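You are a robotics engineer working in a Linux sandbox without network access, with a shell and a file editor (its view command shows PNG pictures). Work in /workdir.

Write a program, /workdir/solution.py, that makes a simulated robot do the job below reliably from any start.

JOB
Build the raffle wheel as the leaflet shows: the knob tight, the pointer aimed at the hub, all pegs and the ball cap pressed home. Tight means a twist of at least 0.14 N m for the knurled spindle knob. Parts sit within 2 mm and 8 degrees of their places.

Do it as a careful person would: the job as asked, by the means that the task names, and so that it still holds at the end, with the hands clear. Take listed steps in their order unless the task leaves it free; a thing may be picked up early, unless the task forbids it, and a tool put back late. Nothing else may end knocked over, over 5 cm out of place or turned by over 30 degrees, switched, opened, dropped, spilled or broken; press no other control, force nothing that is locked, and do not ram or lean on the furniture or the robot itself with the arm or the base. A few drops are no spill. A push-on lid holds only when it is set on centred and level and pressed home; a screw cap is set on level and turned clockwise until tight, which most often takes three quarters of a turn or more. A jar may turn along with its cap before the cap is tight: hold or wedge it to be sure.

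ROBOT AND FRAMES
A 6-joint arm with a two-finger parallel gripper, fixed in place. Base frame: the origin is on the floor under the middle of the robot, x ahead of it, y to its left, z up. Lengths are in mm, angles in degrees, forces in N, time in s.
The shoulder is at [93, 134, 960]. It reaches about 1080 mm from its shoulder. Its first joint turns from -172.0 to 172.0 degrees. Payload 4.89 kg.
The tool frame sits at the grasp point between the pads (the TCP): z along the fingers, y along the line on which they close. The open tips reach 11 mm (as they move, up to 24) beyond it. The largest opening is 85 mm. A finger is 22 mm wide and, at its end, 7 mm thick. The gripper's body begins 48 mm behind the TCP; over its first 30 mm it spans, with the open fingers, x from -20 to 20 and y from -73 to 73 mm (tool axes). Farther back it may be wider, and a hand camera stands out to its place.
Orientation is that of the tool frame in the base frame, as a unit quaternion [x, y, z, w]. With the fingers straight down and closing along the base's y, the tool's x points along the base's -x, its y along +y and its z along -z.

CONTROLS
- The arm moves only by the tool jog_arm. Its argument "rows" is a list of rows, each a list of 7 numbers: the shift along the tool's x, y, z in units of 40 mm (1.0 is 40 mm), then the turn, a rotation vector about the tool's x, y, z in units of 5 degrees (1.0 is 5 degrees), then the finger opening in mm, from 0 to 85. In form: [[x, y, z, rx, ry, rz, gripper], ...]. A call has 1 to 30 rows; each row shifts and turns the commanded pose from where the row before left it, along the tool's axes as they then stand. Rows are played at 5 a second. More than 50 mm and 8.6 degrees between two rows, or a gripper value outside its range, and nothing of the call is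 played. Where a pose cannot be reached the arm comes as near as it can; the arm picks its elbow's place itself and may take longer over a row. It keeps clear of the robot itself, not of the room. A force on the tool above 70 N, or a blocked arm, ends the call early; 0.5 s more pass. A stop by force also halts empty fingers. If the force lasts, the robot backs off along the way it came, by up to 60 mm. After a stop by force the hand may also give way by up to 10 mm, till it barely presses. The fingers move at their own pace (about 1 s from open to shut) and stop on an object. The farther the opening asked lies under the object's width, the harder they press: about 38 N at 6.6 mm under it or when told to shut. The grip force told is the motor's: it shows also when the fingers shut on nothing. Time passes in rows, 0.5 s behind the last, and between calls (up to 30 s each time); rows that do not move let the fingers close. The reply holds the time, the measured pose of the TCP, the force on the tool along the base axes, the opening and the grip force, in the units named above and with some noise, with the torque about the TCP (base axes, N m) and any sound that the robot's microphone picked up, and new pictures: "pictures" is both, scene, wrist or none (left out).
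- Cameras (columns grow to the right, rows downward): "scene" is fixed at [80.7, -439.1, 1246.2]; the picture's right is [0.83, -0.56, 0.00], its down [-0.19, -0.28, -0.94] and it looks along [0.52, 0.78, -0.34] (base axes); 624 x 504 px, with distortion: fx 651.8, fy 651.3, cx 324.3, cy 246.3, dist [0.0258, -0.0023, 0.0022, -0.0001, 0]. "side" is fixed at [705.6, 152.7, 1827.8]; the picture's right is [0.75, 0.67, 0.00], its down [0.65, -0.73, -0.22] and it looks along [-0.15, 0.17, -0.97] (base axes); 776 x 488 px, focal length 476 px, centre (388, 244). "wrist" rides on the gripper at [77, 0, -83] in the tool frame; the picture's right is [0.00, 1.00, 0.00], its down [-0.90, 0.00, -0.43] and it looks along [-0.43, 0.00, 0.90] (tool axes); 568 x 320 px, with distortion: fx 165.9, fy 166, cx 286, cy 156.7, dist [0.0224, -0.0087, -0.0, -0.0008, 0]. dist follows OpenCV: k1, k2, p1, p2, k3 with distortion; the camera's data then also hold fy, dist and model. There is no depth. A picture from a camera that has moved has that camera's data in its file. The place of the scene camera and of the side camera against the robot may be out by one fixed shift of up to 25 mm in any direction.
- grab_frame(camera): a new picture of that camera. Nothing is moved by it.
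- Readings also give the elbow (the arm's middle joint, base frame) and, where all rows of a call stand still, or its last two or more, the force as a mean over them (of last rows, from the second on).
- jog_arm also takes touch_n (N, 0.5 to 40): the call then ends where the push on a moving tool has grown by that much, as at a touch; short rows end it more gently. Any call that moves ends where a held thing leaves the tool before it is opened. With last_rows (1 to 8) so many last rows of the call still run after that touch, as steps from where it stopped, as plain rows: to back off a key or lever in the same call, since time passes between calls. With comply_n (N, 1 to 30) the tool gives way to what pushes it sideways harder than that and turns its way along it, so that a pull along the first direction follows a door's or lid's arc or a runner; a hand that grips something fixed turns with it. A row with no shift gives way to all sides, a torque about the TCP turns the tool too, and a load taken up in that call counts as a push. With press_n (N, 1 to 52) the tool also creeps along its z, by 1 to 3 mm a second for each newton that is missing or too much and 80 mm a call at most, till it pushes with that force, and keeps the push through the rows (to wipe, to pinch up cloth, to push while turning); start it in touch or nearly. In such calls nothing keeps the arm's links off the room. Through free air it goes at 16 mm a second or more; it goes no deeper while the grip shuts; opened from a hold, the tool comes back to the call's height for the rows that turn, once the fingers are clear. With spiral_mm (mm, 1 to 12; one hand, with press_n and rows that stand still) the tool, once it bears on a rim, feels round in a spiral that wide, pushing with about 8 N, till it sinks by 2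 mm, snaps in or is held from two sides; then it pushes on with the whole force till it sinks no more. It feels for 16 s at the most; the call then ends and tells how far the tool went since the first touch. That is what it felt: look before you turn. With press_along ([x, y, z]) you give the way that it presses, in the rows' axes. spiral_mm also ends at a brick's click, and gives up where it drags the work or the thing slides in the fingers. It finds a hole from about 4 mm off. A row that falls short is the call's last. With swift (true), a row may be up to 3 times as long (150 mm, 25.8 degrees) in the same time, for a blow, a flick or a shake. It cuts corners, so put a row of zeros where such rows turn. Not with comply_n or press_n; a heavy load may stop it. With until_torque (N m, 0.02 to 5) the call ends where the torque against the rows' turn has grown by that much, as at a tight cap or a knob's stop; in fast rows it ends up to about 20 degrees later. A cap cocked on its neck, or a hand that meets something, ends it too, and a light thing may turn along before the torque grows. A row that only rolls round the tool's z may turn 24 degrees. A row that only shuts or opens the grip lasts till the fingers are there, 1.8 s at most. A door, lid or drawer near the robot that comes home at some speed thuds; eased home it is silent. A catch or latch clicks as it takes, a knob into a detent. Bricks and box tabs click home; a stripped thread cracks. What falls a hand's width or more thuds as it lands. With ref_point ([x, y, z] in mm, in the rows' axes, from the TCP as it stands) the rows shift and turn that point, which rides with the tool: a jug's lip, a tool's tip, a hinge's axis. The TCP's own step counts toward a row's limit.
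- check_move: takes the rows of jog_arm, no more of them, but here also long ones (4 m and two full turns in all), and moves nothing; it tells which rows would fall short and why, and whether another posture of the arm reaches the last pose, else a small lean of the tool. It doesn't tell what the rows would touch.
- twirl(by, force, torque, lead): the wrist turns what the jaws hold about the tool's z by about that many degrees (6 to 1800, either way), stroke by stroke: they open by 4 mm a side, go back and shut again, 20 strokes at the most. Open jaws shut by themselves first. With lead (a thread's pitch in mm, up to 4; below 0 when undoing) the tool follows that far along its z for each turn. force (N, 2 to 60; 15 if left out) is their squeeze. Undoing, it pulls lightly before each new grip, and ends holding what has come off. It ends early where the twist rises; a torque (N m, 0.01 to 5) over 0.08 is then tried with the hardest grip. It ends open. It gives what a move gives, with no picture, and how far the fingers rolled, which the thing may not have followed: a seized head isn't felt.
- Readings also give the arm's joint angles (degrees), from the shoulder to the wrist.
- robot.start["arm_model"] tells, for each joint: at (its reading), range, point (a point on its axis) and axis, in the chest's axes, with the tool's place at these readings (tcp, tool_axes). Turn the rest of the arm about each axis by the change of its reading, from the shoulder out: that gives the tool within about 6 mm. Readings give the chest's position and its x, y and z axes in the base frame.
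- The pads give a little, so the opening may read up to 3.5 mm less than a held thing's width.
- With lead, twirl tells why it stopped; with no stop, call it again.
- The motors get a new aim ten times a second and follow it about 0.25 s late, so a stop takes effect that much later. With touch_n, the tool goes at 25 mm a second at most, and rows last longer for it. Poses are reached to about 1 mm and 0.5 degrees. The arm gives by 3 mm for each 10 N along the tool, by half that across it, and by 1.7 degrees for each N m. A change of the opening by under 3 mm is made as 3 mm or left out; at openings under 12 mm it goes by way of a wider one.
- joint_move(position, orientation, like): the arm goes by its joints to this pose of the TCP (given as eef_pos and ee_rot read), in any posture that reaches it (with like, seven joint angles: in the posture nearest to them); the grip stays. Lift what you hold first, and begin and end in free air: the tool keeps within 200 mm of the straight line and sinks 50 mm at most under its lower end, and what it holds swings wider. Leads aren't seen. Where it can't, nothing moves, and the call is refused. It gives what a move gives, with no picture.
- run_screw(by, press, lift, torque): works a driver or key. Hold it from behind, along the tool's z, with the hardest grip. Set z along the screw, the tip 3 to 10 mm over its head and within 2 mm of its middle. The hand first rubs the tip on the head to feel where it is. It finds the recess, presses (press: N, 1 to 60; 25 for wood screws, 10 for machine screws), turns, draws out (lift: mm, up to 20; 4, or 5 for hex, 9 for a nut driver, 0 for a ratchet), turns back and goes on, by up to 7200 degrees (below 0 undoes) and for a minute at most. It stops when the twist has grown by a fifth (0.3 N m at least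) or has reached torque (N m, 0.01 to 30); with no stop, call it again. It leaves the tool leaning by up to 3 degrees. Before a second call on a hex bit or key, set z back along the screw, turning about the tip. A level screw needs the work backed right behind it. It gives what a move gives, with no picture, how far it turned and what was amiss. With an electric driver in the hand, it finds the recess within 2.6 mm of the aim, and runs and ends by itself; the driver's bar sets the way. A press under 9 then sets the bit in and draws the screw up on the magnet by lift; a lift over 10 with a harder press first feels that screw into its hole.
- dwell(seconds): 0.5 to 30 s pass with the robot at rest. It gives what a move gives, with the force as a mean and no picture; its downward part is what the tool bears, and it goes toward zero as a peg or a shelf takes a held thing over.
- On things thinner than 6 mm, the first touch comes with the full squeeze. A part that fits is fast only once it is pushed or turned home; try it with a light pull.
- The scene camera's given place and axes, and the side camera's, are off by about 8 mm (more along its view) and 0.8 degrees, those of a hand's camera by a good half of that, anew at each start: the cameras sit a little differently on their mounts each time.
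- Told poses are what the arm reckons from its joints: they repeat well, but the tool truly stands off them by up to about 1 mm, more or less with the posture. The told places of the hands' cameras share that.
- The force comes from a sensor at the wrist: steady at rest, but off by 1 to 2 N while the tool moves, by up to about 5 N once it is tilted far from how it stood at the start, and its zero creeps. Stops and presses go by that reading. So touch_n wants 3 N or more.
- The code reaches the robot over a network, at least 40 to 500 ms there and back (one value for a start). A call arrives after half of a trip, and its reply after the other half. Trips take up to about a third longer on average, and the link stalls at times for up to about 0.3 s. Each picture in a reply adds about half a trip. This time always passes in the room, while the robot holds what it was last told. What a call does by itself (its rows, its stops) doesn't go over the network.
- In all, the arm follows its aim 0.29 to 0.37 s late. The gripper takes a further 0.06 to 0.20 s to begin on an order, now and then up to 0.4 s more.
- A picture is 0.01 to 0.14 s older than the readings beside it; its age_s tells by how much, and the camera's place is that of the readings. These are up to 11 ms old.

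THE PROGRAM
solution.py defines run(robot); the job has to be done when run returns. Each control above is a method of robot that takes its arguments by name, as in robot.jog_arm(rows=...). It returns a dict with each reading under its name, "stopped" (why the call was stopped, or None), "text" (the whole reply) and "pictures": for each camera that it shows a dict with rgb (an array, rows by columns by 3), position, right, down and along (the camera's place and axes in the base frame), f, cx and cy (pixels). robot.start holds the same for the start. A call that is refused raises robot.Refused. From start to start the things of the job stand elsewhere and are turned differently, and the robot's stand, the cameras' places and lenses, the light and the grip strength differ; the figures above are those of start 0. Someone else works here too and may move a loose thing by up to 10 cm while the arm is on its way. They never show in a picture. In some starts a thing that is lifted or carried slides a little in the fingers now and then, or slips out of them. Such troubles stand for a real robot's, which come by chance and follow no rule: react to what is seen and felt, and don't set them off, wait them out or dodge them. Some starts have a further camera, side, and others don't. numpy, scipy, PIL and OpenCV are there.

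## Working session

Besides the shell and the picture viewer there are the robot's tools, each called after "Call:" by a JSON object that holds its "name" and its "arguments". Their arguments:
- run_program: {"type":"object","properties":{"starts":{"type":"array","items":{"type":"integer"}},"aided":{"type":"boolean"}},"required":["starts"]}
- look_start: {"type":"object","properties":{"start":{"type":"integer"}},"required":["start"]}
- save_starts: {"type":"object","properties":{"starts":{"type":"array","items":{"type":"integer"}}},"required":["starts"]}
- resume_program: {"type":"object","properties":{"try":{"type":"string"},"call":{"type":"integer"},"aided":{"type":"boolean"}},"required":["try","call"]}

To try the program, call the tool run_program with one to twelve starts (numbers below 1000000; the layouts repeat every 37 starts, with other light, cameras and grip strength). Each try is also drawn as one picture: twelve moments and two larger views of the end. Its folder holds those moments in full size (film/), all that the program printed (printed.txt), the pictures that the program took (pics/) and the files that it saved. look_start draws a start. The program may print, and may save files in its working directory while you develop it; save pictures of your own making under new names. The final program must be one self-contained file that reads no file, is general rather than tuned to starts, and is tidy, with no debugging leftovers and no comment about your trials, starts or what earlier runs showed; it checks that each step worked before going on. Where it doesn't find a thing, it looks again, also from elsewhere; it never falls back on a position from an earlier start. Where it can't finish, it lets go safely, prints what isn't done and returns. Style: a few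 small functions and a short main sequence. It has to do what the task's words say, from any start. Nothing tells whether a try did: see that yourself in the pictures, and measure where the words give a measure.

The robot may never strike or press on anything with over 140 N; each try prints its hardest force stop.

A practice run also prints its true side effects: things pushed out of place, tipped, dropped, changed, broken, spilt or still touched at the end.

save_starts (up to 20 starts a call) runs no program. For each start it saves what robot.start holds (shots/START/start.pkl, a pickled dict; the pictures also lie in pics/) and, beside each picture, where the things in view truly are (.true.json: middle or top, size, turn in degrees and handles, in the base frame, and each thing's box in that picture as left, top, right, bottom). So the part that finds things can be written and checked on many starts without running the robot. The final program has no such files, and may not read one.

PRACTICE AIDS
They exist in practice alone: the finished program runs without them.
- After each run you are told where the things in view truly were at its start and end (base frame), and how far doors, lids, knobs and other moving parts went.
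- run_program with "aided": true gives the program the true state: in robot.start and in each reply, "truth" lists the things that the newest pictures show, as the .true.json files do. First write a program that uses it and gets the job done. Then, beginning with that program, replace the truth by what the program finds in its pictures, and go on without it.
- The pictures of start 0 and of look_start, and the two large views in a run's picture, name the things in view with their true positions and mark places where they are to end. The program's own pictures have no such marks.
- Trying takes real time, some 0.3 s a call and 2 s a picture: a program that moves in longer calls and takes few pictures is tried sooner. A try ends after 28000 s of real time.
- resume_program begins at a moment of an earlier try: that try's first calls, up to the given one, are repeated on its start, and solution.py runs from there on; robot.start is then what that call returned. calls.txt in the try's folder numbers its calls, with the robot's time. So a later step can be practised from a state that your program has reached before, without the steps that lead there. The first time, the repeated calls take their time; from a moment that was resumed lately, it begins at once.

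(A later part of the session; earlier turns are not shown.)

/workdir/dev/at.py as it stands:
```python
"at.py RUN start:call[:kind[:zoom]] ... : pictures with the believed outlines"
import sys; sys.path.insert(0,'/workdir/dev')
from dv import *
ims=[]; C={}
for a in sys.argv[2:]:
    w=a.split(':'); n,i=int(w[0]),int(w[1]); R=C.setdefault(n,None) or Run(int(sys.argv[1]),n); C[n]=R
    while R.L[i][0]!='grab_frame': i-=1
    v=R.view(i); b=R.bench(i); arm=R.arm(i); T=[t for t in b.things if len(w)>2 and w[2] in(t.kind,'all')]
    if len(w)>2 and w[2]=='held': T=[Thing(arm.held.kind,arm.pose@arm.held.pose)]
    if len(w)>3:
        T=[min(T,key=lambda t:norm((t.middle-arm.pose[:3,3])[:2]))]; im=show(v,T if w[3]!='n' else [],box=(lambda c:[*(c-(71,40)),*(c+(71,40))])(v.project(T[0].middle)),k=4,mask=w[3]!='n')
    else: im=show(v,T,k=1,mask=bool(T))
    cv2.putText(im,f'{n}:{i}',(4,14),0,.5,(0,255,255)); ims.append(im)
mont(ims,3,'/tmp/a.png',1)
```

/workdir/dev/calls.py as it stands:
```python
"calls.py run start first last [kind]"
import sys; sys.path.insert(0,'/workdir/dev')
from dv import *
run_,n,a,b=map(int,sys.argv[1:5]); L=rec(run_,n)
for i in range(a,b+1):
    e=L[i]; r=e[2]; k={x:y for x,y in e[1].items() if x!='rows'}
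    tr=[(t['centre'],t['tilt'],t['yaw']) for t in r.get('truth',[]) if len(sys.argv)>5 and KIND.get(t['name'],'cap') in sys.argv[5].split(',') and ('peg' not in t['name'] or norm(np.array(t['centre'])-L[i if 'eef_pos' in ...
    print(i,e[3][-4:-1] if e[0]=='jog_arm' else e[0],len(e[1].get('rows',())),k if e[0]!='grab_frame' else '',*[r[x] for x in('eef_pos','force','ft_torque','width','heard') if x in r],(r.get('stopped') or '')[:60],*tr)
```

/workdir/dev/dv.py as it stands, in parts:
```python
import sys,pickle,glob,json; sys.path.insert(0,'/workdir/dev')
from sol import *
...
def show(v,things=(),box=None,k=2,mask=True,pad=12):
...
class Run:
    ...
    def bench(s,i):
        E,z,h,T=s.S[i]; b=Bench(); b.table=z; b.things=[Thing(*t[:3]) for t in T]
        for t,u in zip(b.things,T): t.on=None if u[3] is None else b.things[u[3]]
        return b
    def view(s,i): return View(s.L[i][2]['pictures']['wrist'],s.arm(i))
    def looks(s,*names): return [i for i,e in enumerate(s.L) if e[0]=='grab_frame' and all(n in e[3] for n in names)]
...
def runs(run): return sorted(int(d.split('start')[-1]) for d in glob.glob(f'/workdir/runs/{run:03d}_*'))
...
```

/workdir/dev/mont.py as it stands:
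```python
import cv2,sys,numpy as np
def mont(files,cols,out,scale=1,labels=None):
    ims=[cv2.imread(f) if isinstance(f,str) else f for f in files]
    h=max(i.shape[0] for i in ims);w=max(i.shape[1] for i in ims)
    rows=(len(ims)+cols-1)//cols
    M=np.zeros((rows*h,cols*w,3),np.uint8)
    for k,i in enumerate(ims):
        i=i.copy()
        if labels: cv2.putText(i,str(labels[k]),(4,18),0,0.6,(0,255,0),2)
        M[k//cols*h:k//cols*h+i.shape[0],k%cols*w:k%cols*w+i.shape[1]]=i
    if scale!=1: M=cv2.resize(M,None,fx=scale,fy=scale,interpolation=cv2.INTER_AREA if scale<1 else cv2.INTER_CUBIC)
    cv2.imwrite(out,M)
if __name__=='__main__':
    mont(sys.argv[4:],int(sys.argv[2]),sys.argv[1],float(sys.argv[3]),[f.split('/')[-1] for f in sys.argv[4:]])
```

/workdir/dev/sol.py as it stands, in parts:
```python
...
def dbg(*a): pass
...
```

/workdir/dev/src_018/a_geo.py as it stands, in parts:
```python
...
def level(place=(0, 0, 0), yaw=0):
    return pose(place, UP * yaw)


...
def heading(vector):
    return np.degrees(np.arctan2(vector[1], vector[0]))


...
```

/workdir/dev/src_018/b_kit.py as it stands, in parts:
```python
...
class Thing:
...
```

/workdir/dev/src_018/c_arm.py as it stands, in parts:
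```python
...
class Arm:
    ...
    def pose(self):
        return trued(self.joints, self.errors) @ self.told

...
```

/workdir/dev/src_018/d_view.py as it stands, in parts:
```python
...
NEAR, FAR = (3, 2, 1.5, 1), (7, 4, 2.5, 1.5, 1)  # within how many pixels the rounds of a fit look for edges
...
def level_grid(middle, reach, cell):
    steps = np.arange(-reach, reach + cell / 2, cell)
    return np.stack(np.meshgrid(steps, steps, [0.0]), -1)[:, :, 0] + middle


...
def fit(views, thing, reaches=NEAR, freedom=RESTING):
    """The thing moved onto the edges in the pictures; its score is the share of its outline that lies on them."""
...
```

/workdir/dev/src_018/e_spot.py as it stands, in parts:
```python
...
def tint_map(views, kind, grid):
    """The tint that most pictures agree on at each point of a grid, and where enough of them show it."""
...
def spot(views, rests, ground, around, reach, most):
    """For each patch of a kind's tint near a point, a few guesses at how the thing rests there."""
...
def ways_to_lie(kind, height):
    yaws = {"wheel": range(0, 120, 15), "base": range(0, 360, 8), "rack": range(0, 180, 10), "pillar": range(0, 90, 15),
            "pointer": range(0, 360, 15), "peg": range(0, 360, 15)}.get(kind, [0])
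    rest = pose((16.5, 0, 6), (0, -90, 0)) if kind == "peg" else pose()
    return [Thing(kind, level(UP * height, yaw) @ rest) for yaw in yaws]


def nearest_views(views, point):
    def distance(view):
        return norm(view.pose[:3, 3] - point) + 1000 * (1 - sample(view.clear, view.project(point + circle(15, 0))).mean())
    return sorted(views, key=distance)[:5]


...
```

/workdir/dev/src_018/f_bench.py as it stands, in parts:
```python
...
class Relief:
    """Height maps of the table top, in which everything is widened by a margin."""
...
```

View /tmp/a.png

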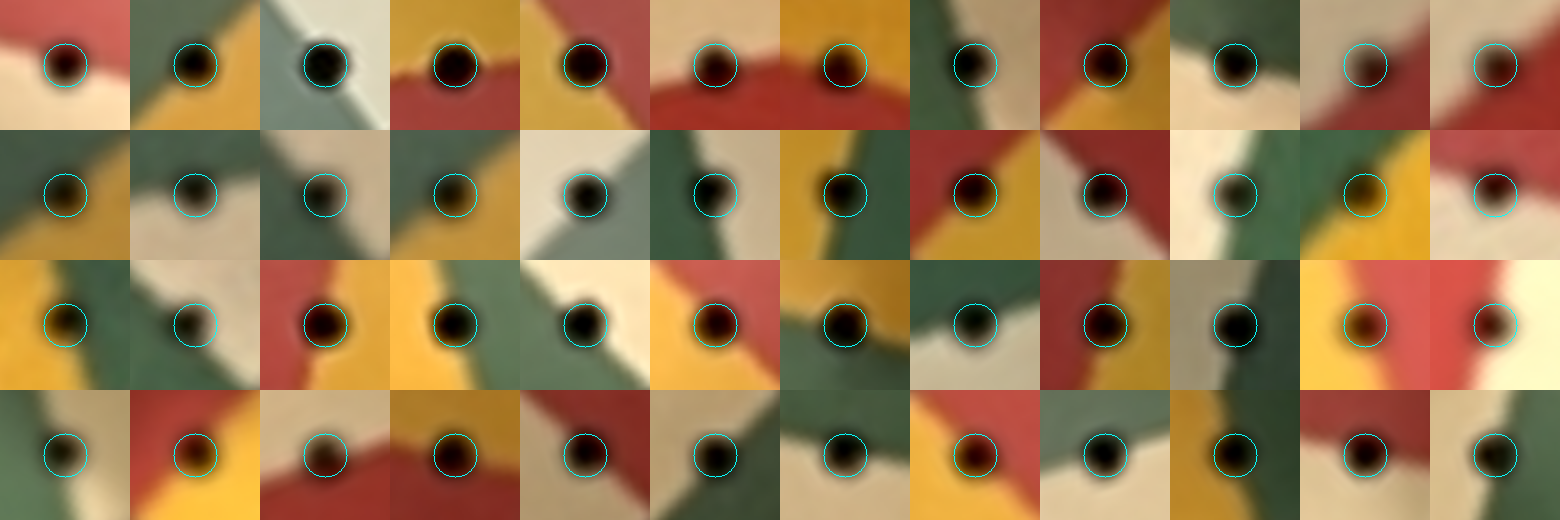

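```bash
cd /workdir && python dev/calls.py 18 143 186 191 knob | cut -c1-230; python dev/calls.py 18 143 235 239 knob | cut -c1-230;  python dev/calls.py 18 143 283 285 knob | cut -c1-230; grep "knob\|SLID" runs/018_start143/dbg.txt | cut -c1-120 | sed -n 1,22p; python dev/calls.py 18 141 164 168 peg | cut -c1-260; sed -n '/^\[158 /,/^\[167 /p;/^\[220 .*cost/,/^\[227 /p' runs/018_start141/dbg.txt | cut -c1-120; sed -n '/^\[578 .*cost/,/^\[585 /p' runs/018_start118/dbg.txt | cut -c1-120; python dev/calls.py 18 118 583 585 peg | cut -c1-260;  python dev/at.py 18 143:233:knob:n 143:281:knob:n 118:582:peg:z 141:224:peg:z 124:465:peg:z 124:160:peg:z 121:480:peg:z 140:439:peg:z 121:621:peg:z
```

```text
186 ['pick_up', 'take_hold', 'fingers'] 1 {} [355.8, -284.1, 778.6] [-0.1, 0.0, 0.6] [0.01, -0.04, -0.01] 29.5  ([357.0, -285.0, 760.0], 0, 110.0)
187 ['pick_up', 'shift', 'follow'] 4 {'touch_n': 18} [355.7, -285.0, 795.4] [0.1, 0.5, -0.5] [-0.08, -0.01, -0.03] 29.5  ([356.0, -285.0, 777.0], 0, 110.0)
188 grab_frame 0   ([356.0, -285.0, 777.0], 0, 110.0)
189 ['line_up', 'travel', 'follow'] 19 {} [378.9, -274.4, 861.8] [-0.2, -0.4, 0.2] [0.05, -0.04, -0.02] 0.0 stopped in row 4: the held thing left the tool; the commande ([398.0, -279.0, 761.0], 179, 99.0)
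190 ['free_hand', 'let_go', 'fingers'] 1 {} [378.8, -274.4, 861.7] [-0.3, -0.1, 0.0] [0.01, -0.06, -0.03] 42.4  ([398.0, -279.0, 760.0], 180, 99.0)
191 ['let_go', 'shift', 'follow'] 4 {} [378.8, -274.6, 900.1] [-0.1, 0.1, 0.1] [-0.02, -0.04, -0.04] 42.4  ([398.0, -279.0, 760.0], 180, 99.0)
235 ['lower', 'glide', 'follow'] 6 {'touch_n': 4} [399.2, -277.5, 778.5] [0.2, 0.0, 0.7] [0.0, 0.0, -0.01] 42.4  ([398.0, -279.0, 760.0], 180, 99.0)
236 ['pick_up', 'take_hold', 'fingers'] 1 {} [399.2, -277.4, 778.6] [-0.1, 0.0, 0.5] [0.02, -0.02, -0.01] 29.2  ([399.0, -279.0, 760.0], 180, 99.0)
237 ['pick_up', 'shift', 'follow'] 4 {'touch_n': 18} [398.8, -277.4, 794.5] [-0.4, 0.1, -0.1] [-0.01, -0.07, -0.02] 24.4  ([394.0, -278.0, 760.0], 178, 110.0)
238 ['free_hand', 'let_go', 'fingers'] 1 {} [398.8, -277.3, 794.4] [0.3, 0.0, 0.0] [0.0, 0.02, -0.02] 42.0  ([394.0, -278.0, 760.0], 180, 110.0)
239 ['let_go', 'shift', 'follow'] 4 {} [398.6, -277.3, 832.1] [-0.1, 0.2, -0.2] [-0.01, -0.04, -0.03] 42.0  ([394.0, -278.0, 760.0], 180, 110.0)
283 ['lower', 'glide', 'follow'] 5 {'touch_n': 4} [393.9, -276.5, 777.9] [0.3, -0.2, 1.0] [0.05, 0.01, -0.02] 42.0  ([394.0, -278.0, 760.0], 180, 110.0)
284 ['pick_up', 'take_hold', 'fingers'] 1 {} [394.0, -276.5, 778.1] [0.4, -0.3, 0.6] [0.0, 0.0, -0.02] 29.2  ([394.0, -278.0, 760.0], 180, 110.0)
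285 ['pick_up', 'shift', 'follow'] 4 {'touch_n': 18} [394.1, -276.3, 793.7] [0.1, 0.2, -0.5] [-0.02, -0.01, -0.03] 29.2  ([394.0, -278.0, 776.0], 180, 110.0)
[73 115] knob 1 [0.85 0.41 0.41]
[118 210] knob 1 [0.83 0.49 0.47]
[179 342] knob [ 356.55 -285.97  761.06] False cost 12.38
[181 346]   refresh knob 0.82 [-0.11  0.54 -0.  ] [ 0.  0. -0.]
[183 348]   refresh knob 0.85 [ 0.18  0.05 -0.26] [ 0.  0. -0.]
[213 394] threaded knob 0.52 0.04 [ 0.54  0.34 -1.16]
[229 416] knob 1 [0.72 0.4  0.31]
[229 416] knob [ 399.15 -280.67  761.06] False cost 9.45
[231 441]   refresh knob 0.74 [ 0.86  2.11 -0.  ] [ 0. -0. -0.]
[233 443]   refresh knob 0.66 [-0.34  0.17 -0.3 ] [ 0. -0. -0.]
[237 451] SETBACK the knob is not in the fingers
[261 487] threaded knob 0.49 0.03 [ 0.54  0.19 -0.73]
[277 510] knob 1 [0.62 0.39 0.32]
[277 510] knob [ 395.15 -281.52  761.06] False cost 12.52
[279 536]   refresh knob 0.78 [ 0.18  3.32 -0.  ] [ 0. -0. -0.]
[281 537]   refresh knob 0.67 [ 0.06  0.08 -0.29] [ 0. -0. -0.]
[288 550]   SLID
[362 651] SETBACK the knob did not go home
[388 696] threaded knob 0.49 0.05 [-0.09  0.26 -0.8 ]
[404 722] knob 1 [0.8  0.34 0.33]
[404 722] knob [ 396.04 -279.11  761.06] False cost 15.78
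[406 748]   refresh knob 0.77 [-0.73  1.27 -0.  ] [ 0. -0.  0.]
164 ['lower', 'glide', 'follow'] 9 {'touch_n': 4} [822.2, 566.0, 776.5] [0.3, 0.6, 2.7] [-0.06, 0.14, -0.1] 24.5 stopped in row 9: the force on the tool changed by as much a
165 ['pick_up', 'take_hold', 'fingers'] 1 {} [822.1, 566.0, 776.8] [-0.1, 0.9, 2.6] [-0.09, 0.15, -0.1] 12.1 
166 ['pick_up', 'shift', 'follow'] 4 {'touch_n': 18} [822.2, 565.8, 792.5] [-0.4, 0.8, 1.3] [-0.09, 0.08, -0.11] 12.1 
167 ['put_down', 'travel', 'follow'] 23 {} [552.1, 468.8, 790.9] [0.2, 0.2, 0.3] [0.03, -0.07, 0.02] 0.0 stopped in row 23: the held thing left the tool; the command ([571.0, 559.0, 772.0], 0, 0.0) ([618.0, 436.0, 756.0], 90, 75.0)
168 ['free_hand', 'let_go', 'fingers'] 1 {} [552.0, 468.8, 791.1] [0.0, 0.3, 0.7] [0.03, -0.12, 0.02] 24.0  ([571.0, 559.0, 772.0], 0, 0.0) ([618.0, 436.0, 756.0], 90, 75.0)
[158 422] peg [816.66 567.35 756.31] True cost inf
[158 422]  stopover 175.34
[160 436]   refresh peg 0.86 [-0.34 -0.17 -0.  ] [-0.23 -0.   -0.  ]
[162 438]   refresh peg 0.89 [-0.04 -0.24  0.  ] [ 0.48  0.   -0.  ]
[164 442]   touched -0.22 0.0
[164 442]   refresh peg 0.89 [-0.06  0.01  0.  ] [ 0.04  0.   -0.  ]
[165 444]   grip 12.1 [-0.1, 0.9, 2.6] [-0.02  0.57 -1.14]
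[167 450] SETBACK stopped in row 23: the held thing left the tool; the commanded pose is now the measured one
[220 554] peg [533.32 623.28 756.31] True cost inf
[220 554]  stopover 348.37
[222 566]   refresh peg 0.86 [ 0.25  0.17 -0.  ] [-1.55  0.    0.  ]
[224 568]   refresh peg 0.84 [ 0.09 -0.03 -0.05] [1.25 0.   0.  ]
[226 572]   touched -0.33 -0.05
[226 572]   refresh peg 0.85 [ 0.02  0.01 -0.  ] [0.01 0.   0.  ]
[227 574]   grip 11.6 [0.4, -0.6, 5.4] [ 0.95 -0.64 -0.39]
[578 1064] peg [588.24 544.04 756.06] True cost inf
[578 1064]  stopover 499.44
[580 1094]   refresh peg 0.88 [ 0.85  0.61 -0.  ] [-0.38 -0.    0.  ]
[582 1095]   refresh peg 0.85 [-0.1  -0.28 -0.05] [-0.4  0.   0. ]
[584 1100]   touched 1.55 -0.05
[584 1100]   refresh peg 0.82 [-0.05 -0.15 -0.  ] [-0.02  0.    0.  ]
[585 1102]   grip 0.0 [3.8, 0.7, 10.8] [2.15 0.99 4.47]
583 ['lower', 'glide', 'follow'] 5 {'touch_n': 6} [594.2, 544.9, 783.4] [-0.7, -0.2, -0.4] [0.04, -0.06, -0.03] 38.4  ([588.0, 545.0, 756.0], 90, -51.0)
584 ['lower', 'glide', 'follow'] 10 {'touch_n': 4} [593.5, 545.5, 777.9] [-0.3, 0.8, -0.8] [-0.09, 0.02, 0.05] 38.4 stopped in row 8: the force on the tool changed by as much a ([588.0, 545.0, 756.0], 90, -51.0)
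585 ['pick_up', 'take_hold', 'fingers'] 1 {} [596.1, 546.0, 784.0] [3.8, 0.7, 10.8] [0.07, 0.01, -0.05] 0.0  ([583.0, 545.0, 756.0], 90, 81.0)
```

View /tmp/a.png

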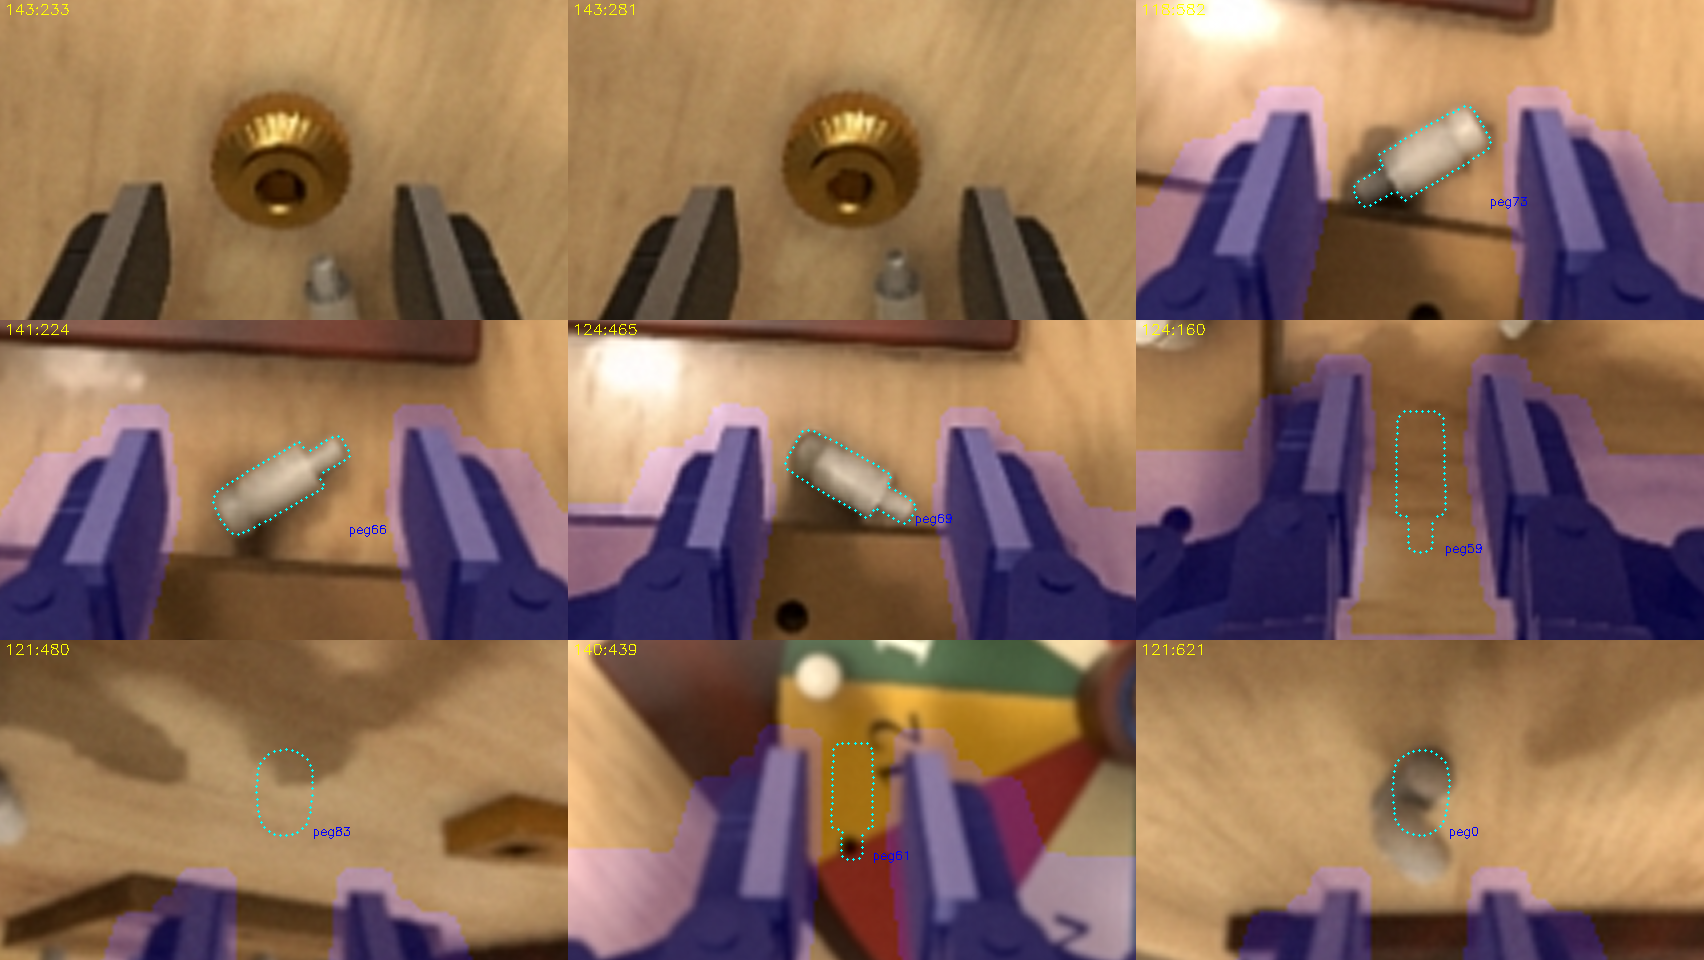

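```bash
cd /workdir
cat > /tmp/t.py <<'EOF'
import sys; sys.path.insert(0,'/workdir/dev')
from dv import *
S={}
for n in runs(18):
    for l in open(f'/workdir/runs/018_start{n}/dbg.txt'):
        w=l.replace('[',' ').replace(']',' ').split()
        if len(w)>3 and w[2]=='refresh': S.setdefault(w[3],[]).append(float(w[4]))
        if len(w)>3 and w[2]=='pin': S.setdefault('pin '+kind,[]).append(float(w[3]))
        if len(w)>3 and w[2]=='confirm': S.setdefault('confirm '+kind,[]).append(float(w[3])); S.setdefault('confirmpin '+kind,[]).append(float(w[4]))
        if 'cost' in w: kind=w[2]
for k,v in S.items(): print(k,len(v),np.sort(v)[:12],np.median(v))
R=Run(18,119); V=[R.view(i) for i in R.looks('survey') if i<74]; b=R.bench(73); g=Relief(b.table,[])
for gs in spot(V,ways_to_lie('pillar',b.table),g,(820,470),100,1):
    for t in gs: f=fit(nearest_views(V,t.middle),t,(5,*NEAR)); print(t.middle,heading(t.pose[:,0]),f.middle,heading(f.pose[:,0]),f.score)
t=Thing('pillar',level((821,474,b.table),155)); N=nearest_views(V,t.middle); print(fit(N,t).score)
mont([show(v,[gs[0]],'a',240,pad=20) for v in N]+[cv2.resize(cv2.cvtColor(cv2.normalize(tint_map(V,'pillar',level_grid((821,474,b.table+14),60,2))[0],None,0,255,cv2.NORM_MINMAX).astype(np.uint8),8),(240,240))],6,'/tmp/a.png',1)
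EOF
python /tmp/t.py; grep -h twirl runs/018_start12[0-3]/dbg.txt | cut -c1-200 | grep torque
```

```text
collar 38 [0.35 0.65 0.66 0.69 0.74 0.74 0.74 0.75 0.75 0.77 0.77 0.77] 0.84
base 140 [0.32 0.32 0.32 0.33 0.33 0.34 0.34 0.34 0.35 0.36 0.36 0.37] 0.59
pin collar 15 [0.6  0.6  0.63 0.64 0.64 0.66 0.67 0.67 0.68 0.69 0.71 0.71] 0.67
confirm collar 12 [0.43 0.65 0.66 0.67 0.69 0.7  0.7  0.7  0.74 0.74 0.76 0.82] 0.7
confirmpin collar 12 [0.57 0.59 0.6  0.62 0.63 0.63 0.66 0.66 0.67 0.67 0.73 0.75] 0.645
wheel 537 [0.71 0.71 0.71 0.71 0.72 0.72 0.72 0.73 0.73 0.73 0.74 0.74] 0.89
pin wheel 12 [0.49 0.54 0.57 0.59 0.59 0.62 0.64 0.66 0.68 0.69 0.7  0.72] 0.63
confirm wheel 12 [0.61 0.61 0.64 0.67 0.7  0.7  0.73 0.74 0.76 0.81 0.85 0.91] 0.715
confirmpin wheel 12 [0.6  0.64 0.64 0.66 0.67 0.68 0.69 0.72 0.78 0.78 0.78 0.81] 0.685
washer 45 [0.5  0.51 0.53 0.55 0.56 0.56 0.58 0.58 0.59 0.62 0.63 0.63] 0.75
pin washer 25 [0.2  0.26 0.28 0.28 0.34 0.35 0.38 0.42 0.44 0.57 0.59 0.61] 0.61
confirm washer 12 [0.78 0.78 0.79 0.82 0.83 0.84 0.85 0.87 0.89 0.89 0.9  0.94] 0.845
confirmpin washer 12 [0.54 0.62 0.62 0.64 0.65 0.65 0.69 0.69 0.7  0.7  0.71 0.71] 0.6699999999999999
knob 34 [0.61 0.61 0.66 0.66 0.67 0.7  0.72 0.73 0.74 0.74 0.75 0.77] 0.805
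pin knob 39 [0.48 0.49 0.5  0.5  0.54 0.6  0.61 0.62 0.73 0.74 0.75 0.76] 0.79
peg 428 [0.26 0.42 0.45 0.46 0.48 0.49 0.49 0.49 0.5  0.51 0.52 0.53] 0.83
pillar 23 [0.05 0.39 0.41 0.73 0.77 0.82 0.88 0.89 0.89 0.89 0.91 0.91] 0.91
pin pillar 10 [0.63 0.65 0.69 0.69 0.7  0.72 0.75 0.76 0.89 0.9 ] 0.71
confirm pillar 10 [0.76 0.78 0.78 0.81 0.82 0.82 0.85 0.85 0.9  0.91] 0.82
confirmpin pillar 10 [0.66 0.7  0.73 0.75 0.76 0.76 0.78 0.82 0.82 0.84] 0.76
pointer 87 [0.77 0.78 0.78 0.78 0.8  0.8  0.8  0.8  0.81 0.81 0.81 0.82] 0.88
pin pointer 7 [0.55 0.56 0.58 0.6  0.66 0.71 0.74] 0.6
confirm pointer 7 [0.77 0.77 0.81 0.83 0.83 0.85 0.86] 0.83
confirmpin pointer 7 [0.59 0.62 0.66 0.67 0.67 0.69 0.83] 0.67
cap 14 [0.74 0.81 0.81 0.82 0.82 0.83 0.83 0.89 0.89 0.89 0.91 0.92] 0.86
pin cap 8 [0.58 0.64 0.64 0.64 0.64 0.66 0.67 0.68] 0.64
[834.  482.  765.7] 14.999999999999998 [829.31 481.01 765.7 ] 15.907310204826898 0.2622661274351726
[834.  482.  765.7] 45.0 [831.12 480.64 765.7 ] 51.064859177023884 0.16217536783290054
[834.  482.  765.7] 59.99999999999999 [831.45 481.32 765.7 ] 71.93456015472286 0.1916634735068514
0.9026499642955346
[333 727]    twirl the twist at the wrist rose to the torque asked for [424.82 490.27 847.67]
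[187 457]    twirl the twist at the wrist rose to the torque asked for [354.79 484.92 850.56]
[166 447]    twirl the twist at the wrist rose to the torque asked for [479.9  436.04 847.94]
[153 459]    twirl the twist at the wrist rose to the torque asked for [425.65 488.73 850.96]
```

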